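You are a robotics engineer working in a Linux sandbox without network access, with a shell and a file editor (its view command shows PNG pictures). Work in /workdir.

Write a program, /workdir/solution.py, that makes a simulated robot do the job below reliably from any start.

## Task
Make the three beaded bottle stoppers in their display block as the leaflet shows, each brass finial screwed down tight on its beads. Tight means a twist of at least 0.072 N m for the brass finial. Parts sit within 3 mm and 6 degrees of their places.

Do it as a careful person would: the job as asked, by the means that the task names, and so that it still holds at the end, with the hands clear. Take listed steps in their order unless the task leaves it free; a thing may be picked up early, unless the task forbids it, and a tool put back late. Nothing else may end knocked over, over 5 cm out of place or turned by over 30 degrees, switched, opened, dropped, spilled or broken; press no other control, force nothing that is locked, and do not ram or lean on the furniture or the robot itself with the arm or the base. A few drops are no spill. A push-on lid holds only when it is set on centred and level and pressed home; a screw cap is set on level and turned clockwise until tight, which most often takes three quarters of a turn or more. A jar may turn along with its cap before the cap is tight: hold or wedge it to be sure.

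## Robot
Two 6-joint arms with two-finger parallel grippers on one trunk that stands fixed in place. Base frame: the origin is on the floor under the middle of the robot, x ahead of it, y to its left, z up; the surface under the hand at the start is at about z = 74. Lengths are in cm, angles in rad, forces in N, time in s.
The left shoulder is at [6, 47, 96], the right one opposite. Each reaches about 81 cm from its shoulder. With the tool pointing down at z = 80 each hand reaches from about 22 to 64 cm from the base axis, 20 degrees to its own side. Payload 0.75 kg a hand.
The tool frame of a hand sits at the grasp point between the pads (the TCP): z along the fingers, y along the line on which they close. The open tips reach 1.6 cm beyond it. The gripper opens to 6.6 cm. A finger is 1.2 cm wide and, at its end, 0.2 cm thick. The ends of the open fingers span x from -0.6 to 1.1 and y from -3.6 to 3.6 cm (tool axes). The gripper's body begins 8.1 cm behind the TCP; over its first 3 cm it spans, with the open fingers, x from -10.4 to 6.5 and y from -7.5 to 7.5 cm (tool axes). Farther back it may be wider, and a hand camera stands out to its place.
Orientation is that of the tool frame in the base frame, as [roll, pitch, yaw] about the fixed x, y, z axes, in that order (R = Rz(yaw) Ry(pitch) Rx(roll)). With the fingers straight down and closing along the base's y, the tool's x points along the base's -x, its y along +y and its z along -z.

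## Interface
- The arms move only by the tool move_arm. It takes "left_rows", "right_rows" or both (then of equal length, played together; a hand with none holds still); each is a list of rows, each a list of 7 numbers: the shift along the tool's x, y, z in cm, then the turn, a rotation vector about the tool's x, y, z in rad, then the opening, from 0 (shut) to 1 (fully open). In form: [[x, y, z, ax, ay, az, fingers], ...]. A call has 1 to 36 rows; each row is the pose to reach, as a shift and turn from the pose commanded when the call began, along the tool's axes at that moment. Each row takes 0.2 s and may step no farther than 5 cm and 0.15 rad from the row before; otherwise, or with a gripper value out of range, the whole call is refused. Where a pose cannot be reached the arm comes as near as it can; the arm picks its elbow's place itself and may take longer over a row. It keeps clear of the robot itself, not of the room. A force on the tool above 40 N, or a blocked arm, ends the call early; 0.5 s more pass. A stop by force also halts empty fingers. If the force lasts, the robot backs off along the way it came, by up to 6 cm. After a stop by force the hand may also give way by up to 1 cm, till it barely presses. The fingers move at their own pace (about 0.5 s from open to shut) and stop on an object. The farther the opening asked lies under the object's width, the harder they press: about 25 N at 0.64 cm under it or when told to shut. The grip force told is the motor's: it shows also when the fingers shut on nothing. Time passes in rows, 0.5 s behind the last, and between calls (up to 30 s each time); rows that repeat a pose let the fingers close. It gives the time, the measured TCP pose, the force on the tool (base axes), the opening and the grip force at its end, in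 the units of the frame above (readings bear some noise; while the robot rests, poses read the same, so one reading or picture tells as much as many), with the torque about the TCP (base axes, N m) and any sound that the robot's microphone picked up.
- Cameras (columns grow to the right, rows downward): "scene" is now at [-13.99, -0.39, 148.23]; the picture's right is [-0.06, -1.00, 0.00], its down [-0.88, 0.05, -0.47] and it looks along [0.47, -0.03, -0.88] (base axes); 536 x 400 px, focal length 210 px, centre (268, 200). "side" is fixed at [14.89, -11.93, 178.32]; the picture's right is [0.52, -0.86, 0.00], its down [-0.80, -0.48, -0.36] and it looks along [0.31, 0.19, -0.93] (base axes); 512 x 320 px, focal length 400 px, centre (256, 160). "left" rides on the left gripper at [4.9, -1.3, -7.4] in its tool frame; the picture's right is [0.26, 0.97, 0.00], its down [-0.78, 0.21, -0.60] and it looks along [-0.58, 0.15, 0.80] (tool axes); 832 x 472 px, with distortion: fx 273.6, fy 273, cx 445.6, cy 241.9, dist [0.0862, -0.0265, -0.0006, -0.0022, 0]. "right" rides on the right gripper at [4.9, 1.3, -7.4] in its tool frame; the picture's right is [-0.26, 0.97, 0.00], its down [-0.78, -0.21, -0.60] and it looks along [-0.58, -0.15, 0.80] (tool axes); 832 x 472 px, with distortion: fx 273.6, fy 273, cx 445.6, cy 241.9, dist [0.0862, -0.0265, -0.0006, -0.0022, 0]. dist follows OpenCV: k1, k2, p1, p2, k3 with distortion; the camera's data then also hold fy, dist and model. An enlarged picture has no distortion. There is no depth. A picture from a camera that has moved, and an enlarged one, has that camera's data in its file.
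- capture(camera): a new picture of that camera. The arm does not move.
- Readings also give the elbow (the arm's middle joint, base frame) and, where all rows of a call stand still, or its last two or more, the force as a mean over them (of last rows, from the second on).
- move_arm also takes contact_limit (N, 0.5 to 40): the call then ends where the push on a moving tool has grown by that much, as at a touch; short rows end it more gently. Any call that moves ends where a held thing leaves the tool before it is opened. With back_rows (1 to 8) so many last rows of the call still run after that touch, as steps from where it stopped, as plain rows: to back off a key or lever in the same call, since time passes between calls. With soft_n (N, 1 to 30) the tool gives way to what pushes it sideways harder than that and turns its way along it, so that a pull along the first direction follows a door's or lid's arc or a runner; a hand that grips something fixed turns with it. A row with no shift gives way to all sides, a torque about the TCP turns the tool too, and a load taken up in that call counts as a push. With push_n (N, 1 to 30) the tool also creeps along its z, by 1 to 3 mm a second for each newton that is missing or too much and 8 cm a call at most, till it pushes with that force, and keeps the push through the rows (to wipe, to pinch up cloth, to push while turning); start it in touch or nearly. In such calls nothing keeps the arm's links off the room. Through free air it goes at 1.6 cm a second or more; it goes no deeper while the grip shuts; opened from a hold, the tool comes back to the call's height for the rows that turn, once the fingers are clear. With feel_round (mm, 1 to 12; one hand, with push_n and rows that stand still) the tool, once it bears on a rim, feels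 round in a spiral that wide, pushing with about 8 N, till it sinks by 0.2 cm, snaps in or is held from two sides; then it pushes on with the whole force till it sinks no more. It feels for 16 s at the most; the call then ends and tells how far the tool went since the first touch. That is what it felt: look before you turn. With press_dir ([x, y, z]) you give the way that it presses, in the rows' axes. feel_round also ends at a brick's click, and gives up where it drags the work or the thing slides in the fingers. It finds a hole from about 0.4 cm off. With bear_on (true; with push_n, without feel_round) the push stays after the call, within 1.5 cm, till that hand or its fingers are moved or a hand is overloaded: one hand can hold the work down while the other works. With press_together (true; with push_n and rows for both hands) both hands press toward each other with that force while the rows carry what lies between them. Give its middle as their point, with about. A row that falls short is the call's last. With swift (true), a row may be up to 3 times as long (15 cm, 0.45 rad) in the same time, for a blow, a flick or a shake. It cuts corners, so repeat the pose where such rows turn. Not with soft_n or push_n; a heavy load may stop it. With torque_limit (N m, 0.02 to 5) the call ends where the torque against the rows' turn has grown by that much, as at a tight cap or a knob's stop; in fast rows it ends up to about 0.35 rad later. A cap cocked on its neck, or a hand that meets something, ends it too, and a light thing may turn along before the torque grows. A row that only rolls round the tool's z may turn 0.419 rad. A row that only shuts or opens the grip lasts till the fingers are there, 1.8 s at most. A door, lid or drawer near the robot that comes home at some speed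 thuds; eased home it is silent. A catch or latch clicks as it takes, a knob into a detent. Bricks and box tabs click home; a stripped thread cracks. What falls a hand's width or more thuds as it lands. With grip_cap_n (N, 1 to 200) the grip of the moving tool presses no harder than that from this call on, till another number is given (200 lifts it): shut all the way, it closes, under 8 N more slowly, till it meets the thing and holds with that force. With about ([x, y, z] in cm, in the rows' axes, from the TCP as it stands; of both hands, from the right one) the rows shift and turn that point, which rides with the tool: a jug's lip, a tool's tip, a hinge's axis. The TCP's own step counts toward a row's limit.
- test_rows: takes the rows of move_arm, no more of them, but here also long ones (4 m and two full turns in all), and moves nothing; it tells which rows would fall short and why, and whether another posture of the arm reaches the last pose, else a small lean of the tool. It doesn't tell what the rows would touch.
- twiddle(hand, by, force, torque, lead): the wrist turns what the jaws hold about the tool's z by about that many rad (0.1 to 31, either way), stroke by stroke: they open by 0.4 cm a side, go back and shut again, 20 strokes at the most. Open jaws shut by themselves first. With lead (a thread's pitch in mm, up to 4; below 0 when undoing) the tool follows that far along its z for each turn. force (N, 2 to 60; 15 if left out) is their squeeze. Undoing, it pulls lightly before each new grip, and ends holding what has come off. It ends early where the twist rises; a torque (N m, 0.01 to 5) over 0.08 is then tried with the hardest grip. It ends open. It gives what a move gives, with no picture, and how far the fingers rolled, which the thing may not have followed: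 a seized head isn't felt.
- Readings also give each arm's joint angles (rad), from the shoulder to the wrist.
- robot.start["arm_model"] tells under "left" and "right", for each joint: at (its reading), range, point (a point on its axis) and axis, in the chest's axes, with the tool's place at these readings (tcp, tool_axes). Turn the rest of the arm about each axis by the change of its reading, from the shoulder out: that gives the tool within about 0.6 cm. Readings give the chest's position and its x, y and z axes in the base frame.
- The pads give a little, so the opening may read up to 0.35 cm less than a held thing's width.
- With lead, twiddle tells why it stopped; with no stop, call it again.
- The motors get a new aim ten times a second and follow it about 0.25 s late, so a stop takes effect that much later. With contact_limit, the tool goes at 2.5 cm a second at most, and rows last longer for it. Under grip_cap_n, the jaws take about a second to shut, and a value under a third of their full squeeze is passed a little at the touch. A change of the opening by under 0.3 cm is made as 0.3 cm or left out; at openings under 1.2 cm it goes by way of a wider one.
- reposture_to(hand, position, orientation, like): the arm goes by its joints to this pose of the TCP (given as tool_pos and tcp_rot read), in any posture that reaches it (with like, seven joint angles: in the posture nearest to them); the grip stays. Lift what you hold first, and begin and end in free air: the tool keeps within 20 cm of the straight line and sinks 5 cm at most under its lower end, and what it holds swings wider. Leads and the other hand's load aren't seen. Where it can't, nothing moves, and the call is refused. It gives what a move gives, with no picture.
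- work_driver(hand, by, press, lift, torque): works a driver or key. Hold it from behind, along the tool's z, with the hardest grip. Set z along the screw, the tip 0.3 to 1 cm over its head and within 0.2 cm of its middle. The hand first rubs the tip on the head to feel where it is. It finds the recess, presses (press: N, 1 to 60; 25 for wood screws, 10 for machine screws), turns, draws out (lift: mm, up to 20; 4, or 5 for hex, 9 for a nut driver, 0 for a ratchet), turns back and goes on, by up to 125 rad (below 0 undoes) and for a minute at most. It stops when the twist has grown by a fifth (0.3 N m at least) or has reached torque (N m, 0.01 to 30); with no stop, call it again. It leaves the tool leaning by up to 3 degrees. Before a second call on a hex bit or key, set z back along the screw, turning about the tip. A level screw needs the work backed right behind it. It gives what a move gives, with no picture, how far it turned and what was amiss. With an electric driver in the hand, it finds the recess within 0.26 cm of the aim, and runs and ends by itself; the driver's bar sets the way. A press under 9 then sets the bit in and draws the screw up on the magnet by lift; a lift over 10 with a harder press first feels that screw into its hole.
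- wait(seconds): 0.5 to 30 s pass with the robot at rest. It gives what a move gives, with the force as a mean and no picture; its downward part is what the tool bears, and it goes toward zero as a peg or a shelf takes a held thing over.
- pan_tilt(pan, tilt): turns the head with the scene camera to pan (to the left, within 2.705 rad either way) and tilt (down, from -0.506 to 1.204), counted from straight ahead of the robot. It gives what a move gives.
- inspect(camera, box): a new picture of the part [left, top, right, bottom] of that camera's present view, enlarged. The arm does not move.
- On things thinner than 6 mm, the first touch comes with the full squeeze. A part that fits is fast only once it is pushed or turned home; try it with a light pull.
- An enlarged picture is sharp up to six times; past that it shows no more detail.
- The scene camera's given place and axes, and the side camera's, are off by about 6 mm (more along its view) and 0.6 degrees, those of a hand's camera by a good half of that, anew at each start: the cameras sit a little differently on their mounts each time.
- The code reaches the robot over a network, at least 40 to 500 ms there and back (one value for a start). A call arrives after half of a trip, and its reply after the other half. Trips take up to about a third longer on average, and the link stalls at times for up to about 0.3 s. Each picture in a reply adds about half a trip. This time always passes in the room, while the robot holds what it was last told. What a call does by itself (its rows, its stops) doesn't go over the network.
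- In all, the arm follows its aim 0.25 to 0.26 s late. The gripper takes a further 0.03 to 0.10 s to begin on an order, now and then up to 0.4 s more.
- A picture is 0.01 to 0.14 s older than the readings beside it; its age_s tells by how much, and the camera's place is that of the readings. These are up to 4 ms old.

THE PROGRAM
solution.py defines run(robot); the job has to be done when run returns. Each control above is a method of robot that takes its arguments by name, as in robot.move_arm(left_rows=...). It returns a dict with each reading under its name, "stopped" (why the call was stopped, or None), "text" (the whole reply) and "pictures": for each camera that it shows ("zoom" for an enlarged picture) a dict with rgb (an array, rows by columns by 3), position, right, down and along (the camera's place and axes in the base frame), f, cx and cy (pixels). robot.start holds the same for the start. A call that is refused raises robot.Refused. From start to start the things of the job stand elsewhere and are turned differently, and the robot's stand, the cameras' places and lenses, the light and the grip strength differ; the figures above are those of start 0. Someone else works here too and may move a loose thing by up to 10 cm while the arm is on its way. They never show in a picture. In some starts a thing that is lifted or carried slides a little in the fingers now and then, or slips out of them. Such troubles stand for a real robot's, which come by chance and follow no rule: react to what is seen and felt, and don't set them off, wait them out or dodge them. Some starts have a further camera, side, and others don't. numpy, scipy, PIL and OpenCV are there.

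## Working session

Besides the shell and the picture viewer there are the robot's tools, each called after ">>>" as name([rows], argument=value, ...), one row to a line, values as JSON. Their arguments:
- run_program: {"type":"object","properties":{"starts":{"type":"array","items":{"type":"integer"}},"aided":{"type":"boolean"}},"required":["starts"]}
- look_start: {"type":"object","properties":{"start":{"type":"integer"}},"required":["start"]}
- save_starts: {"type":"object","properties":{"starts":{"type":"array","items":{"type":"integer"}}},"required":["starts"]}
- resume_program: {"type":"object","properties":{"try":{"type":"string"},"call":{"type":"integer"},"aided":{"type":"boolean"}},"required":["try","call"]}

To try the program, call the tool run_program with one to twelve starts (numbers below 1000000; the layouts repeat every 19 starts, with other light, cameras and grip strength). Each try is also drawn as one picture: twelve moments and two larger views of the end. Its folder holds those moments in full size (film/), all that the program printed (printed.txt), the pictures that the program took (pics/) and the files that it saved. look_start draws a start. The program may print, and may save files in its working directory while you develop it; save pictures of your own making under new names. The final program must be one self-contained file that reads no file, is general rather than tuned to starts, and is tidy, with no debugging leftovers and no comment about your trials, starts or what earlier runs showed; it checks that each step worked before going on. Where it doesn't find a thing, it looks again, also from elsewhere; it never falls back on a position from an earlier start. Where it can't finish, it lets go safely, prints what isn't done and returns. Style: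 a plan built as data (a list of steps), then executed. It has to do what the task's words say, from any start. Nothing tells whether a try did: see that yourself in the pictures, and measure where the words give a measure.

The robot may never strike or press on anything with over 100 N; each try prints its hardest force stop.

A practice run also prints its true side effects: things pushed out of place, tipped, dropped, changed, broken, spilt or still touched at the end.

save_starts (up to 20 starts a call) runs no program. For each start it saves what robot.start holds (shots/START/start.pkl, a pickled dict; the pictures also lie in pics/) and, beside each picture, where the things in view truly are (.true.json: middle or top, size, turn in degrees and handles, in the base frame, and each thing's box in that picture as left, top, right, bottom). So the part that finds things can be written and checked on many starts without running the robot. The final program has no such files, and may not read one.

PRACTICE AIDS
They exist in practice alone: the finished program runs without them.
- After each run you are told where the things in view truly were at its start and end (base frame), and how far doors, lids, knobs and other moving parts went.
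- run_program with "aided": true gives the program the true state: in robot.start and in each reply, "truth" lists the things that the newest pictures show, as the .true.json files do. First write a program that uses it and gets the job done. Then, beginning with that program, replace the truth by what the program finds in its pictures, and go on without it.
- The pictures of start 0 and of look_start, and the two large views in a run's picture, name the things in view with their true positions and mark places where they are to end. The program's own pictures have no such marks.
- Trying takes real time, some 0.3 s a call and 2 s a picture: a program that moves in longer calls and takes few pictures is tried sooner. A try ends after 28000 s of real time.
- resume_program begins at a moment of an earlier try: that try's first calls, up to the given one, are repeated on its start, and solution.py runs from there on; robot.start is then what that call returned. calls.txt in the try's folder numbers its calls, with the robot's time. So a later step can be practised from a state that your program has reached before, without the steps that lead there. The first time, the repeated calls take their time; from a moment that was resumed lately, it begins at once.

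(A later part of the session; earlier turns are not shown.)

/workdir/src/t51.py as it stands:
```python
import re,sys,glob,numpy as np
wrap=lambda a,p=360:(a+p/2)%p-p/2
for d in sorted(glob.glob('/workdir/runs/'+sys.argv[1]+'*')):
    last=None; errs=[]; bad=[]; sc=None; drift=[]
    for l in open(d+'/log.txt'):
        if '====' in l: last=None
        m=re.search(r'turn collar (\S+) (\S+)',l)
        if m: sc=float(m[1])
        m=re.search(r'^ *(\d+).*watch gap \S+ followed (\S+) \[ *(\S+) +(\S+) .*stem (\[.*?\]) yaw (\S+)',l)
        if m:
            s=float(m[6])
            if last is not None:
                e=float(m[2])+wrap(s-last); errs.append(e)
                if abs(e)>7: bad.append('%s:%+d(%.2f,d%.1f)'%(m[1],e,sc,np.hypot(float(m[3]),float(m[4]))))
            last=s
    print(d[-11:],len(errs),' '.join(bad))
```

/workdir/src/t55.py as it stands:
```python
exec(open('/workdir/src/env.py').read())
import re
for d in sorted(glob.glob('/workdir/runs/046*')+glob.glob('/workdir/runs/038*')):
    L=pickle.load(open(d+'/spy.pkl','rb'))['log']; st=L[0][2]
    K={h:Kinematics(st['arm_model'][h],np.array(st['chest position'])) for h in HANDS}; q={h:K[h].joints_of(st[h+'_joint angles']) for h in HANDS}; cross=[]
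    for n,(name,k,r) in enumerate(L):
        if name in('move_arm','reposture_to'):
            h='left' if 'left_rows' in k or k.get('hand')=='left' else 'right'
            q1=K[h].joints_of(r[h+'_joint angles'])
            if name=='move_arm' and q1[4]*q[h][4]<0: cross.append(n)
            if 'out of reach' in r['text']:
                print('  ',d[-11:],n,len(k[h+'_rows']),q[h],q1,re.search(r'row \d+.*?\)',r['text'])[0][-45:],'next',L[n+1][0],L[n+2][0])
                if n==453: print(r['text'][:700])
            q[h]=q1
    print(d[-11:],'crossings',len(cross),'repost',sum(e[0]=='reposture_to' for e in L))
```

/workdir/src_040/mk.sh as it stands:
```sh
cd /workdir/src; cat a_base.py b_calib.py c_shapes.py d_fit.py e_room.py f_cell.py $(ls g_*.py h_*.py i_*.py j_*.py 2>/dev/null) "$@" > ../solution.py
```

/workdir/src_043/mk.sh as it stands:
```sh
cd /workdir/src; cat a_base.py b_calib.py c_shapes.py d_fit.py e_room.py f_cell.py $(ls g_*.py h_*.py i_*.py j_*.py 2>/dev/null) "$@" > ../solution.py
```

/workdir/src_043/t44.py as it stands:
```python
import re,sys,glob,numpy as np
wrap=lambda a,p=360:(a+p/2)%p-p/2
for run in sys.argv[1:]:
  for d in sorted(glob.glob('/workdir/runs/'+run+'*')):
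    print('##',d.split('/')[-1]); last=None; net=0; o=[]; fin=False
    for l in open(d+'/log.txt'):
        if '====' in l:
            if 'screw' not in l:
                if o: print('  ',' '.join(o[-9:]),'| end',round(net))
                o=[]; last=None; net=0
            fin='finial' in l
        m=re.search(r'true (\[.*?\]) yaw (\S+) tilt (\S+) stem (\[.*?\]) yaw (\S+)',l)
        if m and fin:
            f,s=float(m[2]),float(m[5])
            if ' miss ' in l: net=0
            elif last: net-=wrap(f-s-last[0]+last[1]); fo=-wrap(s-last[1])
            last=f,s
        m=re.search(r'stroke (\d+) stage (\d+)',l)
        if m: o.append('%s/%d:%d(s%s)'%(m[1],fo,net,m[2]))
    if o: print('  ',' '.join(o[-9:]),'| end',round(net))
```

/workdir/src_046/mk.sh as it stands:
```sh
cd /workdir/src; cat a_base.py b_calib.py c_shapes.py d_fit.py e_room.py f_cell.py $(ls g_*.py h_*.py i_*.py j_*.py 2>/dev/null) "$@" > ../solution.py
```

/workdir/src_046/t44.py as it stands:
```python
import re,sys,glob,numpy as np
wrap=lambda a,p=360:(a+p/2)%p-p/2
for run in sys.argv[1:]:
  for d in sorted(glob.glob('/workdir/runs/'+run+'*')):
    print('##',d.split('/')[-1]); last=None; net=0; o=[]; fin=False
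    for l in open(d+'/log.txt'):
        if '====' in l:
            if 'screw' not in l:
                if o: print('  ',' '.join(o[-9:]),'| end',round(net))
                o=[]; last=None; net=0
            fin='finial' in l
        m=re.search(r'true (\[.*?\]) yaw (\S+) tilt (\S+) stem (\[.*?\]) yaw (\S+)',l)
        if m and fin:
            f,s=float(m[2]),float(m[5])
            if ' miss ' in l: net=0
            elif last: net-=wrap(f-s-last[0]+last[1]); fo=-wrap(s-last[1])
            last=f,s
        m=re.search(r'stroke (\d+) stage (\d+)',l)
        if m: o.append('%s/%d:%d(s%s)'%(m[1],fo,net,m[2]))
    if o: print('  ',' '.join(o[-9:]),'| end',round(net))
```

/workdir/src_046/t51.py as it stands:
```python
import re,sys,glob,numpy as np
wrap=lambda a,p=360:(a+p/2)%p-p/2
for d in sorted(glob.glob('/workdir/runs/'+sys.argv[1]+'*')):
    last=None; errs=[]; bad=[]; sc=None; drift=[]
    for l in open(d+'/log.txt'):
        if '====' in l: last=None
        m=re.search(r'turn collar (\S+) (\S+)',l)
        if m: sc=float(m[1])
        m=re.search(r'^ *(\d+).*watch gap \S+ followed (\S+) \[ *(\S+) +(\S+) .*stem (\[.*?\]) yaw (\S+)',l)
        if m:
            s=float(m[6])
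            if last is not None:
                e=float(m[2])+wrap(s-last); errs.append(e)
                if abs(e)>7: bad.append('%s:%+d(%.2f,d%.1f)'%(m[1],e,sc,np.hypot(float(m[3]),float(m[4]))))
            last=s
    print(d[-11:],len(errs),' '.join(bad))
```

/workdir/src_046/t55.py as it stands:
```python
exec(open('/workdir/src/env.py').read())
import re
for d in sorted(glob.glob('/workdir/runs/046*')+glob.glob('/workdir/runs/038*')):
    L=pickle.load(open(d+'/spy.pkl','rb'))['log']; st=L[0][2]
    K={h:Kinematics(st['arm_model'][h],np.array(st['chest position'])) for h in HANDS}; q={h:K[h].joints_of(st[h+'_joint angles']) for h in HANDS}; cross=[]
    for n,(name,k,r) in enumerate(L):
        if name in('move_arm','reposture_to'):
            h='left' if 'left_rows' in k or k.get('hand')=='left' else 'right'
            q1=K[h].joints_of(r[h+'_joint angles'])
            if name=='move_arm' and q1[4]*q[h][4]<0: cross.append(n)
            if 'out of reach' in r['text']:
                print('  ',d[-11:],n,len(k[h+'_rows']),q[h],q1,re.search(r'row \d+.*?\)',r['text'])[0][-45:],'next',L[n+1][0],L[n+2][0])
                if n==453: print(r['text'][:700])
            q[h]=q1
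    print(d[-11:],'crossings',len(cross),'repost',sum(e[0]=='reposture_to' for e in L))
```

```bash
cd /workdir; grep -E "stroke|front|TROUBLE|Error|!!" runs/047_start58/log.txt | cut -c1-120; cd src; sh mk.sh spy.py; python3 -c "print([(n,n%19) for n in range(95,135)])"
```

```text
 370  731.2   stroke 105 stage 0 followed 105 spare 1440
 375  743.2   stroke 105 stage 1 followed 98 spare 1433
 383  758.6   stroke 105 stage 2 followed 45 spare 1373
 391  772.8   stroke 45 stage 3 followed 19 spare 360
 398  785.5   stroke 45 stage 4 followed 44 spare 180
 406  799.6   stroke 45 stage 5 followed 34 spare 0
 408  799.6   front 49 106 16
 418  812.8   front -87 90 0
[(95, 0), (96, 1), (97, 2), (98, 3), (99, 4), (100, 5), (101, 6), (102, 7), (103, 8), (104, 9), (105, 10), (106, 11), (107, 12), (108, 13), (109, 14), (110, 15), (111, 16), (112, 17), (113, 18), (114, 0), (115, 1), (116, 2), (117, 3), (118, 4), (119, 5), (120, 6), (121, 7), (122, 8), (123, 9), (124, 10), (125, 11), (126, 12), (127, 13), (128, 14), (129, 15), (130, 16), (131, 17), (132, 18), (133, 0), (134, 1)]
```

>>> run_program(starts=[95,96,97,98,101,103,104,105,107,108,109,110], aided=true)

```text
start 95: the program ran to its end; ended at 1843 s after 1049 calls; force stops 0; side effects: none; picture: runs/048_start95/film.png
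truly, at the start (base frame, cm): stopper stem middle [52.1, -18.0, 76.5], turned -90.0 degrees; teal cube bead middle [32.1, 32.4, 76.1], turned 151.0 degrees; white round bead middle [39.4, 18.5, 76.1], turned -56.0 degrees; pink barrel bead middle [55.5, 20.2, 76.1], turned 124.0 degrees; stopper stem middle [52.1, -24.2, 76.5], turned -90.0 degrees; purple cube bead middle [40.5, 1.8, 76.1], turned -173.0 degrees; yellow round bead middle [57.6, 32.7, 76.1], turned 2.0 degrees; teal barrel bead middle [46.0, 31.0, 76.1], turned 95.0 degrees; stopper stem middle [52.1, -30.4, 76.5], turned -90.0 degrees; pink cube bead middle [27.6, 13.9, 74.9], turned -50.0 degrees; blue round bead middle [38.1, 13.8, 76.1], turned 145.0 degrees; white barrel bead middle [27.6, 35.5, 74.8], turned 45.0 degrees; brass finial middle [42.0, -17.7, 76.1], turned -150.0 degrees; brass finial middle [30.5, -6.0, 76.1], turned 142.0 degrees; brass finial middle [57.3, -13.5, 76.1], turned 31.0 degrees; beige project board middle [45.5, 1.0, 75.1], turned -90.0 degrees
truly, at the end (base frame, cm): stopper stem middle [52.1, -6.1, 81.5], turned -180.0 degrees; teal cube bead middle [52.1, 8.0, 81.7], turned 179.0 degrees; white round bead middle [52.1, 8.0, 83.5], turned -24.0 degrees; pink barrel bead middle [52.2, 8.0, 85.3], turned 66.0 degrees; stopper stem middle [52.1, 1.0, 81.5], turned 4.0 degrees; purple cube bead middle [52.1, 1.0, 81.7], turned -91.0 degrees; yellow round bead middle [52.1, 1.0, 83.5], turned 50.0 degrees; teal barrel bead middle [52.1, 1.0, 85.3], turned -175.0 degrees; stopper stem middle [52.1, 8.0, 81.5], turned -123.0 degrees; pink cube bead middle [52.1, -6.1, 81.7], turned 89.0 degrees; blue round bead middle [52.1, -6.1, 83.5], turned 8.0 degrees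; white barrel bead middle [52.0, -6.1, 85.3], turned -102.0 degrees; brass finial middle [52.1, -6.1, 87.0], turned -52.0 degrees; brass finial middle [52.1, 8.0, 87.0], turned 92.0 degrees; brass finial middle [52.1, 1.0, 87.0], turned -108.0 degrees; brown tray middle [45.0, -70.5, 75.1], turned -90.0 degrees

start 96: the program ran to its end; ended at 2173 s after 1065 calls; force stops 0; side effects: none; picture: runs/048_start96/film.png
truly, at the start (base frame, cm): stopper stem middle [52.1, -8.0, 76.5], turned -90.0 degrees; teal cube bead middle [55.6, 47.0, 76.1], turned 34.0 degrees; white round bead middle [43.2, 46.3, 76.1], turned -75.0 degrees; pink barrel bead middle [35.1, 13.1, 76.1], turned -33.0 degrees; stopper stem middle [52.1, -14.2, 76.5], turned -90.0 degrees; purple cube bead middle [51.5, 27.2, 76.1], turned -86.0 degrees; yellow round bead middle [59.0, 10.7, 76.1], turned -2.0 degrees; teal barrel bead middle [48.5, 46.5, 76.1], turned -120.0 degrees; stopper stem middle [52.1, -20.4, 76.5], turned -90.0 degrees; pink cube bead middle [60.4, 30.2, 76.1], turned 26.0 degrees; blue round bead middle [28.6, 53.3, 75.1], turned 125.0 degrees; white barrel bead middle [50.4, 33.8, 76.1], turned 13.0 degrees; brass finial middle [54.1, -25.9, 76.1], turned 45.0 degrees; brass finial middle [41.4, 6.2, 76.1], turned 14.0 degrees; brass finial middle [29.6, 12.0, 76.1], turned 93.0 degrees; beige project board middle [45.5, 11.0, 75.1], turned -90.0 degrees
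truly, at the end (base frame, cm): stopper stem middle [52.4, 17.9, 81.5], turned -178.0 degrees; teal cube bead middle [52.4, 17.8, 81.7], turned -90.0 degrees; white round bead middle [52.4, 17.9, 83.5], turned 119.0 degrees; pink barrel bead middle [52.4, 17.9, 85.3], turned -117.0 degrees; stopper stem middle [52.3, 4.0, 81.5], turned -120.0 degrees; purple cube bead middle [52.3, 10.9, 81.7], turned 0.0 degrees; yellow round bead middle [52.3, 10.9, 83.5], turned -2.0 degrees; teal barrel bead middle [52.3, 10.9, 85.3], turned 158.0 degrees; stopper stem middle [52.3, 10.9, 81.5], turned 1.0 degrees; pink cube bead middle [52.3, 4.0, 81.7], turned -90.0 degrees; blue round bead middle [52.3, 4.0, 83.5], turned 110.0 degrees; white barrel bead middle [52.3, 4.0, 85.3], turned -132.0 degrees; brass finial middle [52.3, 4.0, 87.0], turned -50.0 degrees; brass finial middle [52.3, 10.9, 87.0], turned 60.0 degrees; brass finial middle [52.4, 17.9, 87.0], turned 123.0 degrees; brown tray middle [45.0, -60.5, 75.1], turned -90.0 degrees

start 97: the program ran to its end; ended at 2186 s after 1232 calls; force stops 0; side effects: none; picture: runs/048_start97/film.png
truly, at the start (base frame, cm): stopper stem middle [57.1, -23.0, 76.5], turned -90.0 degrees; teal cube bead middle [53.9, 28.0, 76.1], turned -34.0 degrees; white round bead middle [43.3, 4.9, 76.1], turned 66.0 degrees; pink barrel bead middle [45.2, 31.8, 76.1], turned 47.0 degrees; stopper stem middle [57.1, -29.2, 76.5], turned -90.0 degrees; purple cube bead middle [37.0, 31.1, 76.1], turned 137.0 degrees; yellow round bead middle [37.1, 22.2, 76.1], turned 24.0 degrees; teal barrel bead middle [55.7, 9.9, 76.1], turned -88.0 degrees; stopper stem middle [57.1, -35.4, 76.5], turned -90.0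 degrees; pink cube bead middle [37.1, 10.7, 76.1], turned -175.0 degrees; blue round bead middle [36.9, 1.7, 76.1], turned -176.0 degrees; white barrel bead middle [46.3, -0.4, 76.1], turned 101.0 degrees; brass finial middle [53.0, -18.0, 76.1], turned 28.0 degrees; brass finial middle [40.4, -12.8, 76.1], turned 122.0 degrees; brass finial middle [65.2, -23.7, 76.1], turned 119.0 degrees; beige project board middle [50.5, -4.0, 75.1], turned -90.0 degrees
truly, at the end (base frame, cm): stopper stem middle [56.9, -11.2, 81.5], turned 178.0 degrees; teal cube bead middle [57.3, 2.8, 81.7], turned 0.0 degrees; white round bead middle [57.2, 2.8, 83.5], turned 160.0 degrees; pink barrel bead middle [57.2, 2.8, 85.3], turned 41.0 degrees; stopper stem middle [57.2, 2.8, 81.5], turned 53.0 degrees; purple cube bead middle [57.1, -4.1, 81.7], turned 90.0 degrees; yellow round bead middle [57.1, -4.2, 83.5], turned -19.0 degrees; teal barrel bead middle [57.1, -4.2, 85.3], turned -86.0 degrees; stopper stem middle [57.0, -4.2, 81.5], turned -119.0 degrees; pink cube bead middle [56.9, -11.2, 81.7], turned -2.0 degrees; blue round bead middle [56.9, -11.2, 83.5], turned 32.0 degrees; white barrel bead middle [56.9, -11.2, 85.3], turned -40.0 degrees; brass finial middle [56.9, -11.2, 87.0], turned 168.0 degrees; brass finial middle [57.2, 2.8, 87.0], turned -123.0 degrees; brass finial middle [57.0, -4.2, 87.0], turned -116.0 degrees
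put on the white barrel (right stopper): the white barrel won't go down

start 98: the program ran to its end; ended at 1859 s after 1059 calls; force stops 0; side effects: none; picture: runs/048_start98/film.png
truly, at the start (base frame, cm): stopper stem middle [52.1, -18.0, 76.5], turned -90.0 degrees; teal cube bead middle [29.6, 3.2, 76.1], turned 7.0 degrees; white round bead middle [40.8, 12.2, 76.1], turned 174.0 degrees; pink barrel bead middle [59.9, 5.6, 76.1], turned -135.0 degrees; stopper stem middle [52.1, -24.2, 76.5], turned -90.0 degrees; purple cube bead middle [56.7, 26.2, 76.1], turned -86.0 degrees; yellow round bead middle [53.7, 38.1, 76.1], turned -136.0 degrees; teal barrel bead middle [38.9, 3.1, 76.1], turned 164.0 degrees; stopper stem middle [52.1, -30.4, 76.5], turned -90.0 degrees; pink cube bead middle [48.7, 40.1, 76.1], turned 111.0 degrees; blue round bead middle [43.5, 6.4, 76.1], turned -137.0 degrees; white barrel bead middle [38.3, -1.0, 76.1], turned -29.0 degrees; brass finial middle [38.3, 7.6, 76.1], turned -130.0 degrees; brass finial middle [41.9, -33.2, 76.1], turned 64.0 degrees; beige project board middle [45.5, 1.0, 75.1], turned -90.0 degrees; display block middle [52.0, 1.0, 77.3], turned -90.0 degrees
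truly, at the end (base frame, cm): stopper stem middle [52.0, -6.1, 81.5], turned -108.0 degrees; teal cube bead middle [52.1, 7.9, 81.7], turned 89.0 degrees; white round bead middle [52.1, 7.9, 83.5], turned 92.0 degrees; pink barrel bead middle [52.1, 7.9, 85.3], turned 137.0 degrees; stopper stem middle [52.1, 7.9, 81.5], turned -121.0 degrees; purple cube bead middle [52.1, 1.0, 81.7], turned 179.0 degrees; yellow round bead middle [52.1, 1.0, 83.5], turned -165.0 degrees; teal barrel bead middle [52.1, 1.0, 85.3], turned -177.0 degrees; stopper stem middle [52.1, 0.9, 81.5], turned -1.0 degrees; pink cube bead middle [52.0, -6.1, 81.7], turned 0.0 degrees; blue round bead middle [52.0, -6.1, 83.5], turned 150.0 degrees; white barrel bead middle [52.0, -6.1, 85.3], turned -96.0 degrees; brass finial middle [52.0, -6.1, 87.0], turned 138.0 degrees; brass finial middle [52.1, 0.9, 87.0], turned 156.0 degrees; brass finial middle [52.1, 7.9, 87.0], turned 10.0 degrees; brown tray middle [45.0, -70.5, 75.1], turned -90.0 degrees
put on the purple cube (middle stopper): the purple cube is not where it was

start 101: the program ran to its end; ended at 2196 s after 1337 calls; force stops 0; side effects: none; picture: runs/048_start101/film.png
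truly, at the start (base frame, cm): stopper stem middle [57.1, -23.0, 76.5], turned -90.0 degrees; teal cube bead middle [34.9, 35.2, 76.1], turned 120.0 degrees; white round bead middle [43.3, 24.7, 76.1], turned -171.0 degrees; pink barrel bead middle [40.8, 12.0, 76.1], turned 144.0 degrees; stopper stem middle [57.1, -29.2, 76.5], turned -90.0 degrees; purple cube bead middle [32.1, 13.0, 74.9], turned -3.0 degrees; yellow round bead middle [40.4, -14.4, 76.1], turned -33.0 degrees; teal barrel bead middle [56.9, 11.7, 76.1], turned -113.0 degrees; stopper stem middle [57.1, -35.4, 76.5], turned -90.0 degrees; pink cube bead middle [58.7, 35.5, 76.1], turned -48.0 degrees; blue round bead middle [59.3, 17.4, 76.1], turned -171.0 degrees; white barrel bead middle [36.2, 18.1, 76.1], turned 3.0 degrees; brass finial middle [43.9, 3.6, 76.1], turned 17.0 degrees; brass finial middle [42.3, -5.3, 76.1], turned -55.0 degrees; brass finial middle [53.6, -48.7, 74.8], turned 177.0 degrees; beige project board middle [50.5, -4.0, 75.1], turned -90.0 degrees
truly, at the end (base frame, cm): stopper stem middle [56.9, -11.1, 81.5], turned -180.0 degrees; teal cube bead middle [57.2, 2.9, 81.7], turned 90.0 degrees; white round bead middle [57.2, 2.9, 83.5], turned 39.0 degrees; pink barrel bead middle [57.2, 2.9, 85.3], turned 36.0 degrees; stopper stem middle [57.1, 3.0, 81.5], turned -122.0 degrees; purple cube bead middle [57.0, -4.2, 81.7], turned -1.0 degrees; yellow round bead middle [57.1, -4.2, 83.5], turned 70.0 degrees; teal barrel bead middle [57.1, -4.2, 85.3], turned -12.0 degrees; stopper stem middle [57.1, -4.1, 81.5], turned 1.0 degrees; pink cube bead middle [56.9, -11.1, 81.7], turned 180.0 degrees; blue round bead middle [56.9, -11.1, 83.5], turned 23.0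 degrees; white barrel bead middle [57.0, -11.1, 85.3], turned -126.0 degrees; brass finial middle [57.1, -4.1, 87.0], turned 16.0 degrees; brass finial middle [57.1, 3.0, 87.0], turned -134.0 degrees; brass finial middle [56.9, -11.1, 87.0], turned -132.0 degrees

start 103: the program ran to its end; ended at 2016 s after 1078 calls; force stops 0; side effects: none; picture: runs/048_start103/film.png
truly, at the start (base frame, cm): stopper stem middle [52.1, -18.0, 76.5], turned -90.0 degrees; teal cube bead middle [46.8, 18.9, 76.1], turned -130.0 degrees; white round bead middle [38.9, 8.2, 76.1], turned -11.0 degrees; pink barrel bead middle [30.8, 17.3, 76.1], turned -74.0 degrees; stopper stem middle [52.1, -24.2, 76.5], turned -90.0 degrees; purple cube bead middle [30.1, 32.4, 76.1], turned -54.0 degrees; yellow round bead middle [45.7, 34.9, 76.1], turned -121.0 degrees; teal barrel bead middle [27.9, 5.1, 74.8], turned -78.0 degrees; stopper stem middle [52.1, -30.4, 76.5], turned -90.0 degrees; pink cube bead middle [60.3, -7.1, 76.1], turned 39.0 degrees; blue round bead middle [37.9, 23.6, 76.1], turned -81.0 degrees; white barrel bead middle [48.1, 26.6, 76.1], turned 133.0 degrees; brass finial middle [32.7, -23.3, 76.1], turned -163.0 degrees; brass finial middle [43.4, -26.1, 76.1], turned 148.0 degrees; brass finial middle [40.3, -38.8, 76.1], turned 45.0 degrees; beige project board middle [45.5, 1.0, 75.1], turned -90.0 degrees
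truly, at the end (base frame, cm): stopper stem middle [52.1, -6.2, 81.5], turned 180.0 degrees; teal cube bead middle [52.3, 7.8, 81.7], turned 178.0 degrees; white round bead middle [52.3, 7.9, 83.5], turned -26.0 degrees; pink barrel bead middle [52.3, 7.9, 85.3], turned -31.0 degrees; stopper stem middle [52.3, 7.9, 81.5], turned -133.0 degrees; purple cube bead middle [52.2, 0.9, 81.7], turned 179.0 degrees; yellow round bead middle [52.1, 0.9, 83.5], turned -94.0 degrees; teal barrel bead middle [52.1, 0.9, 85.3], turned -60.0 degrees; stopper stem middle [52.1, 0.9, 81.5], turned 1.0 degrees; pink cube bead middle [52.1, -6.2, 81.7], turned -93.0 degrees; blue round bead middle [52.1, -6.1, 83.5], turned 140.0 degrees; white barrel bead middle [52.1, -6.2, 85.3], turned -14.0 degrees; brass finial middle [52.3, 7.9, 87.0], turned 104.0 degrees; brass finial middle [52.1, -6.2, 87.0], turned -44.0 degrees; brass finial middle [52.1, 0.9, 87.0], turned 105.0 degrees; brown tray middle [45.0, -70.5, 75.1], turned -90.0 degrees
put on the yellow round (middle stopper): the yellow round is not where it was

start 104: the program ran to its end; ended at 1991 s after 1037 calls; force stops 0; side effects: none; picture: runs/048_start104/film.png
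truly, at the start (base frame, cm): stopper stem middle [47.1, -23.0, 76.5], turned -90.0 degrees; teal cube bead middle [44.1, 38.1, 74.9], turned -175.0 degrees; white round bead middle [36.8, -13.3, 76.1], turned 47.0 degrees; pink barrel bead middle [54.7, 7.0, 76.1], turned 147.0 degrees; stopper stem middle [47.1, -29.2, 76.5], turned -90.0 degrees; purple cube bead middle [27.2, 12.5, 76.1], turned -105.0 degrees; yellow round bead middle [32.7, 3.4, 76.1], turned 81.0 degrees; teal barrel bead middle [27.2, 22.8, 76.1], turned -17.0 degrees; stopper stem middle [47.1, -35.4, 76.5], turned -90.0 degrees; pink cube bead middle [32.2, 11.4, 76.1], turned -145.0 degrees; blue round bead middle [26.6, 7.8, 76.1], turned 104.0 degrees; white barrel bead middle [31.1, 38.0, 74.8], turned 5.0 degrees; brass finial middle [31.4, -33.8, 76.1], turned -105.0 degrees; brass finial middle [42.3, -18.8, 76.1], turned 103.0 degrees; display block middle [47.0, -4.0, 77.3], turned -90.0 degrees; beige project board middle [40.5, -4.0, 75.1], turned -90.0 degrees
truly, at the end (base frame, cm): stopper stem middle [47.0, -4.2, 81.5], turned -58.0 degrees; teal cube bead middle [47.1, 2.9, 81.7], turned -1.0 degrees; white round bead middle [47.1, 3.0, 83.5], turned -45.0 degrees; pink barrel bead middle [47.1, 3.0, 85.3], turned 74.0 degrees; stopper stem middle [46.9, -11.1, 81.5], turned 178.0 degrees; purple cube bead middle [46.9, -4.2, 81.7], turned 0.0 degrees; yellow round bead middle [46.9, -4.2, 83.5], turned 58.0 degrees; teal barrel bead middle [47.0, -4.2, 85.3], turned 88.0 degrees; stopper stem middle [47.1, 2.9, 81.5], turned 177.0 degrees; pink cube bead middle [46.9, -11.0, 81.7], turned 90.0 degrees; blue round bead middle [46.9, -11.0, 83.5], turned -112.0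 degrees; white barrel bead middle [46.9, -11.0, 85.3], turned -148.0 degrees; brass finial middle [47.0, -4.2, 87.0], turned 114.0 degrees; brass finial middle [46.9, -11.1, 87.0], turned -23.0 degrees; brass finial middle [47.1, 2.9, 87.0], turned -91.0 degrees
put on the yellow round (middle stopper): the yellow round is not where it was

start 105: the program ran to its end; ended at 1681 s after 971 calls; force stops 0; side effects: none; picture: runs/048_start105/film.png
truly, at the start (base frame, cm): stopper stem middle [52.1, -18.0, 76.5], turned -90.0 degrees; teal cube bead middle [58.7, 35.1, 76.1], turned 41.0 degrees; white round bead middle [45.8, 34.6, 76.1], turned -164.0 degrees; pink barrel bead middle [30.1, 37.8, 76.1], turned -56.0 degrees; stopper stem middle [52.1, -24.2, 76.5], turned -90.0 degrees; purple cube bead middle [49.9, 16.9, 76.1], turned -37.0 degrees; yellow round bead middle [41.1, -2.7, 76.1], turned 133.0 degrees; teal barrel bead middle [36.2, 1.3, 76.1], turned -80.0 degrees; stopper stem middle [52.1, -30.4, 76.5], turned -90.0 degrees; pink cube bead middle [54.3, 27.3, 76.1], turned -119.0 degrees; blue round bead middle [40.4, 8.2, 76.1], turned -11.0 degrees; white barrel bead middle [37.8, 29.7, 76.1], turned -178.0 degrees; brass finial middle [43.2, -33.5, 76.1], turned 38.0 degrees; brass finial middle [30.6, -6.5, 76.1], turned -159.0 degrees; brass finial middle [32.1, -13.9, 76.1], turned -20.0 degrees; beige project board middle [45.5, 1.0, 75.1], turned -90.0 degrees
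truly, at the end (base frame, cm): stopper stem middle [51.9, -6.1, 81.5], turned -124.0 degrees; teal cube bead middle [52.1, 7.9, 81.7], turned -1.0 degrees; white round bead middle [52.1, 7.9, 83.5], turned -170.0 degrees; pink barrel bead middle [52.1, 7.9, 85.3], turned -80.0 degrees; stopper stem middle [52.0, 1.0, 81.5], turned 0.0 degrees; purple cube bead middle [52.0, 1.0, 81.7], turned 90.0 degrees; yellow round bead middle [52.0, 1.0, 83.5], turned -164.0 degrees; teal barrel bead middle [52.0, 1.0, 85.3], turned -11.0 degrees; stopper stem middle [52.1, 7.9, 81.5], turned -136.0 degrees; pink cube bead middle [51.9, -6.2, 81.7], turned 179.0 degrees; blue round bead middle [52.0, -6.1, 83.5], turned -98.0 degrees; white barrel bead middle [52.0, -6.1, 85.3], turned 90.0 degrees; brass finial middle [51.9, -6.1, 87.0], turned -133.0 degrees; brass finial middle [52.1, 7.9, 87.0], turned 135.0 degrees; brass finial middle [52.0, 1.0, 87.0], turned -51.0 degrees; brown tray middle [45.0, -70.5, 75.1], turned -90.0 degrees

start 107: the program ran to its end; ended at 2084 s after 1048 calls; force stops 0; side effects: none; picture: runs/048_start107/film.png
truly, at the start (base frame, cm): stopper stem middle [52.1, 2.0, 76.5], turned -90.0 degrees; teal cube bead middle [27.7, 28.8, 74.9], turned 49.0 degrees; white round bead middle [43.3, 27.9, 76.1], turned -51.0 degrees; pink barrel bead middle [60.3, 36.7, 76.1], turned 179.0 degrees; stopper stem middle [52.1, -4.2, 76.5], turned -90.0 degrees; purple cube bead middle [43.8, 62.3, 74.9], turned 1.0 degrees; yellow round bead middle [42.6, 22.7, 76.1], turned 78.0 degrees; teal barrel bead middle [40.4, 62.4, 74.9], turned -21.0 degrees; stopper stem middle [52.1, -10.4, 76.5], turned -90.0 degrees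; pink cube bead middle [60.6, 17.0, 76.1], turned 166.0 degrees; blue round bead middle [51.9, 57.7, 76.1], turned 100.0 degrees; white barrel bead middle [60.8, 46.4, 76.1], turned 6.0 degrees; brass finial middle [31.2, -4.8, 76.1], turned 169.0 degrees; brass finial middle [44.2, 7.2, 76.1], turned 96.0 degrees; brass finial middle [31.8, -9.4, 76.1], turned -168.0 degrees; display block middle [52.0, 21.0, 77.3], turned -90.0 degrees
truly, at the end (base frame, cm): stopper stem middle [52.2, 14.0, 81.5], turned -178.0 degrees; teal cube bead middle [52.1, 28.0, 81.7], turned 90.0 degrees; white round bead middle [52.2, 28.0, 83.5], turned -145.0 degrees; pink barrel bead middle [52.1, 28.0, 85.3], turned 163.0 degrees; stopper stem middle [52.2, 20.9, 81.5], turned -172.0 degrees; purple cube bead middle [52.2, 20.9, 81.7], turned 0.0 degrees; yellow round bead middle [52.2, 20.9, 83.5], turned 32.0 degrees; teal barrel bead middle [52.3, 20.9, 85.3], turned -20.0 degrees; stopper stem middle [52.2, 28.0, 81.5], turned -124.0 degrees; pink cube bead middle [52.1, 14.0, 81.7], turned 90.0 degrees; blue round bead middle [52.1, 14.0, 83.5], turned -28.0 degrees; white barrel bead middle [52.1, 14.0, 85.3], turned -104.0 degrees; brass finial middle [52.2, 28.0, 87.0], turned 174.0 degrees; brass finial middle [52.2, 14.0, 87.0], turned -29.0 degrees; brass finial middle [52.2, 20.9, 87.0], turned 147.0 degrees; brown tray middle [45.0, -50.5, 75.1], turned -90.0 degrees

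start 108: the program ran to its end; ended at 2238 s after 1303 calls; force stops 0; side effects: none; picture: runs/048_start108/film.png
truly, at the start (base frame, cm): stopper stem middle [57.1, -23.0, 76.5], turned -90.0 degrees; teal cube bead middle [36.7, -4.1, 76.1], turned 49.0 degrees; white round bead middle [38.1, 31.8, 76.1], turned 156.0 degrees; pink barrel bead middle [42.5, 0.0, 76.1], turned 162.0 degrees; stopper stem middle [57.1, -29.2, 76.5], turned -90.0 degrees; purple cube bead middle [63.9, 22.4, 76.1], turned -129.0 degrees; yellow round bead middle [46.7, 2.6, 76.1], turned -144.0 degrees; teal barrel bead middle [43.7, 8.8, 76.1], turned -4.0 degrees; stopper stem middle [57.1, -35.4, 76.5], turned -90.0 degrees; pink cube bead middle [39.7, 26.5, 76.1], turned 38.0 degrees; blue round bead middle [61.4, 33.3, 76.1], turned 169.0 degrees; white barrel bead middle [44.8, -8.3, 76.1], turned 71.0 degrees; brass finial middle [37.0, 11.0, 76.1], turned -45.0 degrees; brass finial middle [34.8, -28.6, 76.1], turned -23.0 degrees; brass finial middle [42.9, -26.8, 76.1], turned -56.0 degrees; beige project board middle [50.5, -4.0, 75.1], turned -90.0 degrees
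truly, at the end (base frame, cm): stopper stem middle [57.0, -11.1, 81.5], turned 179.0 degrees; teal cube bead middle [57.4, 2.9, 81.7], turned 0.0 degrees; white round bead middle [57.4, 2.9, 83.5], turned 83.0 degrees; pink barrel bead middle [57.4, 2.9, 85.3], turned 134.0 degrees; stopper stem middle [57.4, 2.9, 81.5], turned -118.0 degrees; purple cube bead middle [57.2, -4.2, 81.7], turned -89.0 degrees; yellow round bead middle [57.2, -4.2, 83.5], turned -99.0 degrees; teal barrel bead middle [57.2, -4.2, 85.3], turned 20.0 degrees; stopper stem middle [57.2, -4.1, 81.5], turned 2.0 degrees; pink cube bead middle [57.0, -11.1, 81.7], turned -90.0 degrees; blue round bead middle [56.9, -11.1, 83.5], turned -14.0 degrees; white barrel bead middle [56.9, -11.1, 85.3], turned -68.0 degrees; brass finial middle [57.2, -4.1, 87.0], turned -62.0 degrees; brass finial middle [57.4, 2.9, 87.0], turned 172.0 degrees; brass finial middle [57.0, -11.1, 87.0], turned 145.0 degrees

start 109: the program ran to its end; ended at 2006 s after 987 calls; force stops 0; side effects: none; picture: runs/048_start109/film.png
truly, at the start (base frame, cm): stopper stem middle [47.1, -23.0, 76.5], turned -90.0 degrees; teal cube bead middle [32.6, 12.9, 76.1], turned -62.0 degrees; white round bead middle [32.6, -13.2, 76.1], turned -167.0 degrees; pink barrel bead middle [31.3, 17.6, 76.1], turned 127.0 degrees; stopper stem middle [47.1, -29.2, 76.5], turned -90.0 degrees; purple cube bead middle [48.3, 27.8, 76.1], turned -64.0 degrees; yellow round bead middle [52.2, 17.4, 76.1], turned 121.0 degrees; teal barrel bead middle [26.3, 0.5, 76.1], turned -92.0 degrees; stopper stem middle [47.1, -35.4, 76.5], turned -90.0 degrees; pink cube bead middle [35.6, 34.3, 76.1],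 turned 138.0 degrees; blue round bead middle [33.2, 7.4, 76.1], turned 128.0 degrees; white barrel bead middle [32.8, 28.3, 76.1], turned 137.0 degrees; brass finial middle [36.6, -29.5, 76.1], turned 12.0 degrees; brass finial middle [38.5, -8.3, 76.1], turned -104.0 degrees; brass finial middle [38.1, -11.6, 76.1], turned -171.0 degrees; beige project board middle [40.5, -4.0, 75.1], turned -90.0 degrees
truly, at the end (base frame, cm): stopper stem middle [47.0, -11.1, 81.5], turned -178.0 degrees; teal cube bead middle [47.1, 3.0, 81.7], turned 179.0 degrees; white round bead middle [47.1, 3.0, 83.5], turned 161.0 degrees; pink barrel bead middle [47.1, 2.9, 85.3], turned 35.0 degrees; stopper stem middle [47.1, 2.9, 81.5], turned -121.0 degrees; purple cube bead middle [47.1, -4.1, 81.7], turned -1.0 degrees; yellow round bead middle [47.1, -4.2, 83.5], turned -61.0 degrees; teal barrel bead middle [47.0, -4.2, 85.3], turned 55.0 degrees; stopper stem middle [47.1, -4.1, 81.5], turned 178.0 degrees; pink cube bead middle [47.0, -11.2, 81.7], turned 2.0 degrees; blue round bead middle [47.0, -11.1, 83.5], turned -16.0 degrees; white barrel bead middle [47.0, -11.1, 85.3], turned 46.0 degrees; brass finial middle [47.0, -11.1, 87.0], turned 124.0 degrees; brass finial middle [47.1, -4.1, 87.0], turned 97.0 degrees; brass finial middle [47.1, 2.9, 87.0], turned 115.0 degrees; brown tray middle [40.0, -75.5, 75.1], turned -90.0 degrees
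put on the purple cube (middle stopper): the purple cube is not where it was

start 110: the program ran to its end; ended at 1877 s after 1122 calls; force stops 0; side effects: none; picture: runs/048_start110/film.png
truly, at the start (base frame, cm): stopper stem middle [57.1, -23.0, 76.5], turned -90.0 degrees; teal cube bead middle [34.8, 13.2, 76.1], turned 69.0 degrees; white round bead middle [45.6, -0.7, 76.1], turned 22.0 degrees; pink barrel bead middle [37.8, 35.6, 76.1], turned -31.0 degrees; stopper stem middle [57.1, -29.2, 76.5], turned -90.0 degrees; purple cube bead middle [36.5, 26.8, 76.1], turned 0.0 degrees; yellow round bead middle [65.5, 20.9, 76.1], turned -14.0 degrees; teal barrel bead middle [54.9, 35.4, 76.1], turned -132.0 degrees; stopper stem middle [57.1, -35.4, 76.5], turned -90.0 degrees; pink cube bead middle [38.7, 18.2, 76.1], turned 11.0 degrees; blue round bead middle [49.1, 18.2, 76.1], turned -109.0 degrees; white barrel bead middle [46.4, 7.6, 76.1], turned -37.0 degrees; brass finial middle [47.0, -19.7, 76.1], turned -164.0 degrees; brass finial middle [36.7, -41.6, 76.1], turned -65.0 degrees; brass finial middle [38.5, -15.1, 76.1], turned 74.0 degrees; beige project board middle [50.5, -4.0, 75.1], turned -90.0 degrees
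truly, at the end (base frame, cm): stopper stem middle [56.8, -11.4, 81.5], turned 180.0 degrees; teal cube bead middle [57.0, 2.6, 81.7], turned 89.0 degrees; white round bead middle [57.0, 2.6, 83.5], turned -26.0 degrees; pink barrel bead middle [57.0, 2.6, 85.3], turned -116.0 degrees; stopper stem middle [57.0, 2.6, 81.5], turned -126.0 degrees; purple cube bead middle [56.9, -4.3, 81.7], turned -93.0 degrees; yellow round bead middle [56.9, -4.3, 83.5], turned -140.0 degrees; teal barrel bead middle [56.9, -4.3, 85.3], turned 151.0 degrees; stopper stem middle [57.0, -4.3, 81.5], turned -123.0 degrees; pink cube bead middle [56.8, -11.4, 81.7], turned -90.0 degrees; blue round bead middle [56.8, -11.4, 83.5], turned 83.0 degrees; white barrel bead middle [56.8, -11.4, 85.3], turned 169.0 degrees; brass finial middle [56.8, -11.4, 87.0], turned -68.0 degrees; brass finial middle [57.0, -4.3, 87.0], turned 81.0 degrees; brass finial middle [57.0, 2.6, 87.0], turned -17.0 degrees
put on the teal barrel (middle stopper): the teal barrel is not where it was
```

```bash
cd /workdir/src; python3 t44.py 048 | sed -E 's/^ +.* (\S+ \S+ \S+ \S+ \S+ \| end)/   \1/'; python3 t51.py 048; grep -h "!!" /workdir/runs/048*/log.txt | cut -c1-150 | head; python3 t55.py | grep -c "out of" ; awk '/STEP 16/,/STEP 17/' /workdir/runs/048_start97/log.txt | grep -v "base" | cut -c1-170 | head -70
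```

```text
## 048_start101
   45/0:2177(s2) 45/1:2177(s3) 45/0:2205(s4) 45/0:2205(s5) 45/0:2205(s6) | end 2205
   45/-1:2206(s2) 45/0:2207(s2) 45/0:2206(s3) 45/0:2207(s4) 45/0:2207(s5) | end 2207
   45/0:2229(s3) 45/0:2230(s4) 45/0:2230(s5) 45/0:2271(s6) 45/0:2270(s3) | end 2270
## 048_start103
   98/0:2179(s1) 98/1:2180(s2) 45/0:2180(s3) 45/0:2180(s4) 45/0:2180(s5) | end 2180
   105/0:2179(s1) 105/0:2179(s2) 45/0:2179(s3) 45/0:2180(s4) 45/0:2180(s5) | end 2180
   105/0:2302(s2) 45/0:2319(s3) 45/-1:2320(s4) 45/0:2319(s5) 45/-1:2319(s6) | end 2319
## 048_start104
   105/0:2203(s2) 45/0:2203(s3) 45/0:2246(s4) 45/0:2246(s5) 45/0:2245(s6) | end 2245
   105/0:2176(s1) 105/0:2185(s2) 45/0:2185(s3) 45/0:2185(s4) 45/0:2186(s5) | end 2186
   45/-1:2227(s5) 45/0:2267(s6) 45/0:2267(s3) 45/0:2310(s4) 45/0:2309(s5) | end 2309
## 048_start105
   45/0:2185(s4) 45/0:2223(s5) 45/0:2224(s6) 45/0:2252(s3) 45/0:2252(s4) | end 2252
   105/0:2179(s1) 105/0:2181(s2) 45/0:2181(s3) 45/1:2181(s4) 45/0:2182(s5) | end 2182
   105/0:2179(s2) 45/0:2180(s3) 45/0:2180(s4) 45/0:2184(s5) 45/0:2183(s6) | end 2184
## 048_start107
   105/0:2180(s2) 45/1:2180(s3) 45/0:2183(s4) 45/0:2184(s5) 45/1:2184(s6) | end 2184
   45/0:2179(s3) 45/0:2180(s4) 45/0:2180(s5) 45/0:2181(s6) 45/1:2181(s3) | end 2181
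   45/0:2180(s3) 45/1:2223(s4) 45/0:2224(s5) 45/0:2224(s6) 45/0:2223(s3) | end 2223
## 048_start108
   45/1:2176(s3) 45/0:2177(s4) 45/0:2178(s5) 45/0:2208(s6) 45/0:2208(s3) | end 2208
   45/0:2236(s4) 45/0:2236(s5) 45/0:2257(s6) 45/0:2280(s3) 45/0:2280(s4) | end 2279
   45/1:2240(s6) 45/0:2268(s3) 45/0:2269(s4) 45/0:2290(s5) 45/0:2290(s6) | end 2289
## 048_start109
   105/0:2172(s1) 105/0:2182(s2) 45/0:2183(s3) 45/0:2183(s4) 45/0:2184(s5) | end 2184
   105/0:2180(s1) 105/0:2182(s2) 45/0:2205(s3) 45/0:2206(s4) 45/0:2205(s5) | end 2205
   105/0:2185(s2) 45/1:2185(s3) 45/0:2186(s4) 45/0:2186(s5) 45/0:2187(s6) | end 2187
## 048_start110
   45/0:2279(s6) 45/0:2319(s3) 45/0:2319(s4) 45/0:2355(s5) 45/0:2355(s6) | end 2354
   45/0:2180(s2) 45/0:2181(s3) 45/0:2217(s4) 45/0:2217(s5) 45/1:2216(s6) | end 2217
   45/0:2214(s4) 45/0:2214(s5) 45/0:2214(s6) 45/0:2258(s3) 45/0:2258(s4) | end 2258
## 048_start95
   45/0:2299(s5) 45/0:2336(s6) 45/0:2362(s3) 45/0:2362(s4) 45/1:2361(s5) | end 2361
   105/0:2169(s1) 105/0:2176(s2) 45/0:2176(s3) 45/0:2177(s4) 45/0:2177(s5) | end 2178
   45/0:2226(s4) 45/0:2227(s5) 45/0:2226(s6) 45/0:2257(s3) 45/0:2257(s4) | end 2257
## 048_start96
   45/0:2178(s3) 45/0:2181(s4) 45/0:2181(s5) 45/0:2181(s6) 45/0:2182(s3) | end 2181
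   45/0:2193(s5) 45/0:2193(s6) 45/0:2193(s3) 45/0:2193(s4) 45/0:2193(s5) | end 2194
   105/0:2167(s1) 105/0:2174(s2) 45/0:2177(s3) 45/0:2177(s4) 45/0:2180(s5) | end 2179
## 048_start97
   45/0:2314(s3) 45/0:2313(s4) 45/0:2350(s5) 45/0:2382(s6) 45/0:2382(s3) | end 2382
   45/0:2184(s2) 45/0:2184(s2) 45/0:2184(s3) 45/0:2185(s4) 45/0:2187(s5) | end 2188
   45/0:2228(s5) 45/0:2228(s6) 45/0:2243(s3) 45/0:2256(s4) 45/0:2255(s5) | end 2255
## 048_start98
   45/0:2263(s3) 45/0:2263(s4) 45/0:2263(s5) 45/0:2264(s6) 45/0:2264(s3) | end 2263
   105/-1:2177(s1) 105/1:2183(s2) 45/0:2182(s3) 45/0:2183(s4) 45/0:2183(s5) | end 2183
   45/0:2178(s3) 45/0:2178(s4) 45/0:2179(s5) 45/0:2180(s6) 45/0:2180(s3) | end 2180
48_start101 169 
48_start103 118 
48_start104 116 
48_start105 117 819:+9(0.62,d0.1)
48_start107 106 
48_start108 164 690:-16(0.71,d0.1) 840:-10(0.67,d0.1) 1108:+8(0.68,d0.1)
48_start109 107 232:-9(0.64,d0.1) 237:-12(0.67,d0.1)
48_start110 136 222:+9(0.54,d0.1)
048_start95 127 
048_start96 118 
048_start97 156 214:+8(0.58,d0.1)
048_start98 124 
 791 1487.2    !! ["left hand out of reach, approached as far as the arm can: row 11 (row 11: the arm can't take that pose from this posture; short by
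1
 924 1622.7 ==== STEP 16 put on the white barrel (right stopper) cpu 262
 924 1622.7 way white barrel R(45,30) >(30,30)
 926 1628.5 examine white barrel [(0.79, 'white barrel')] [46.39 -0.89 76.13] [-0.02 -0.    0.03] [0. 0. 1.]
 926 1628.5 way white barrel R(45,30) >(30,30)
 931 1636.2 gripped white barrel 1.62 [ 0.37 -0.04  1.01] [0.22 0.   0.95]
 935 1640.5    part 0.47 [-0.    0.    0.28 -0.43 -0.05  0.23]
 935 1640.5    part 0.48 [ 0.93  1.3   0.26 -0.3  -0.01  0.12]
 935 1640.5    part 0.5 [ 1.32  1.76 -1.16 -0.29 -0.01  0.12]
 938 1646.2    above [0.05 0.07 0.04]  | true [57.3, -11.1, 87.8] yaw 90.0 tilt 1 stem [57.1, -11.1, 81.5] yaw -58.0 tilt 0
 939 1648.0    lowered [0.3 0.2 1.1] [-0.7, -0.2, 9.9]
 942 1649.5    part 0.45 [-0.    0.    0.31 -0.03 -0.03  0.04]
 942 1649.5    part 0.43 [ 0.26 -0.38  0.12 -0.02 -0.02  0.04]
 942 1649.5    part 0.48 [ 0.45 -0.1  -0.85  0.05 -0.01 -0.01]
 943 1652.9    above [ 0.05 -0.07  0.02]  | true [57.5, -10.9, 87.8] yaw 92.0 tilt 1 stem [57.1, -11.0, 81.5] yaw -57.0 tilt 0
 944 1654.7    lowered [0.31 0.29 1.14] [0.4, 0.4, 10.0]
 947 1656.3    part 0.39 [ 0.    0.   -0.11 -0.11 -0.   -0.02]
 947 1656.3    part 0.37 [-0.31  0.21  0.06 -0.08  0.01 -0.05]
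 947 1656.3    part 0.35 [ 0.3   2.51 -1.03 -0.13 -0.   -0.01]
 948 1659.6    above [ 0.07 -0.04  0.03]  | true [57.5, -11.1, 87.9] yaw 92.0 tilt 2 stem [57.2, -11.0, 81.5] yaw -57.0 tilt 0
 949 1661.4    lowered [0.28 0.22 1.12] [0.5, -0.1, 10.6]
 952 1662.9    part 0.44 [ 0.   -0.   -0.01 -0.04  0.01  0.08]
 952 1662.9    part 0.43 [-0.18  1.46 -0.03  0.    0.02  0.05]
 952 1662.9    part 0.43 [ 0.21  1.94 -0.14  0.01  0.03  0.04]
 953 1666.4    above [-0.01 -0.04 -0.01]  | true [57.7, -10.9, 87.9] yaw 94.0 tilt 2 stem [57.2, -11.0, 81.5] yaw -57.0 tilt 0
 954 1668.2    lowered [0.35 0.26 1.12] [0.2, 1.8, 10.8]
 957 1669.8    part 0.35 [ 0.    0.   -0.01 -0.11 -0.04  0.01]
 957 1669.8    part 0.36 [-0.2   1.08 -0.01 -0.12 -0.03  0.  ]
 957 1669.8    part 0.36 [-0.67  1.19 -0.18 -0.08 -0.02 -0.03]
 959 1674.4    above [-0.04  0.07 -0.1 ]  | true [57.7, -10.8, 88.0] yaw 94.0 tilt 2 stem [57.2, -11.0, 81.5] yaw -57.0 tilt 0
 960 1676.2    lowered [0.33 0.19 1.1 ] [1.7, -0.3, 10.0]
 961 1677.8 TROUBLE put on the white barrel (right stopper) the white barrel won't go down 
 963 1679.9 way white barrel R(45,30) >(75,30)
 968 1689.8 way white barrel R(75,30) >(-15,30)
 970 1691.6 examine white barrel [(0.83, 'white barrel')] [37.69 12.22 76.2 ] [0.03 0.   0.22] [0. 0. 1.]
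 970 1691.6 way white barrel R(75,30) >(15,30)
 975 1699.4 gripped white barrel 1.57 [ 0.42 -0.03  0.99] [0.22 0.   0.95]
 979 1704.6    part 0.32 [ 0.    0.    0.01 -0.02 -0.11  0.12]
 979 1704.6    part 0.34 [ 0.15 -3.01  0.06 -0.14 -0.    0.11]
 979 1704.6    part 0.39 [ 1.42 -2.76  0.59 -0.13 -0.    0.13]
 981 1709.2    above [ 0.03 -0.03  0.06]  | true [57.0, -10.8, 87.9] yaw 80.0 tilt 0 stem [57.2, -11.0, 81.5] yaw -57.0 tilt 0
 982 1711.0    lowered [ 0.11 -0.09  0.01] [1.3, -0.1, 1.8]
 984 1711.0    part 0.48 [ 0.    0.   -0.16 -0.25  0.2  -0.04]
 984 1711.0    part 0.48 [ 1.07 -0.77  0.11 -0.2   0.18 -0.07]
 984 1711.0    part 0.48 [ 3.33 -1.76  1.61 -0.19  0.23 -0.05]
 984 1711.0    miss [-0.16  0.03 -0.88]  | true [57.1, -10.9, 86.7] yaw 80.0 tilt 0 stem [57.2, -11.0, 81.5] yaw -57.0 tilt 0
 985 1714.4    lowered [-0.09  0.06 -0.11] [0.0, 1.0, 1.7]
 989 1717.3    part 0.6 [ 0.97 -1.09  6.24  0.02 -0.04  0.1 ]
 989 1717.3    confirm 0.6 [ 0.02 -0.05  0.1 ]  | true [57.2, -11.0, 85.3] yaw 80.0 tilt 0 stem [57.2, -11.0, 81.5] yaw -57.0 tilt 0
 989 1717.3 ==== STEP 17 put on the brass finial (right stopper) cpu 276
```

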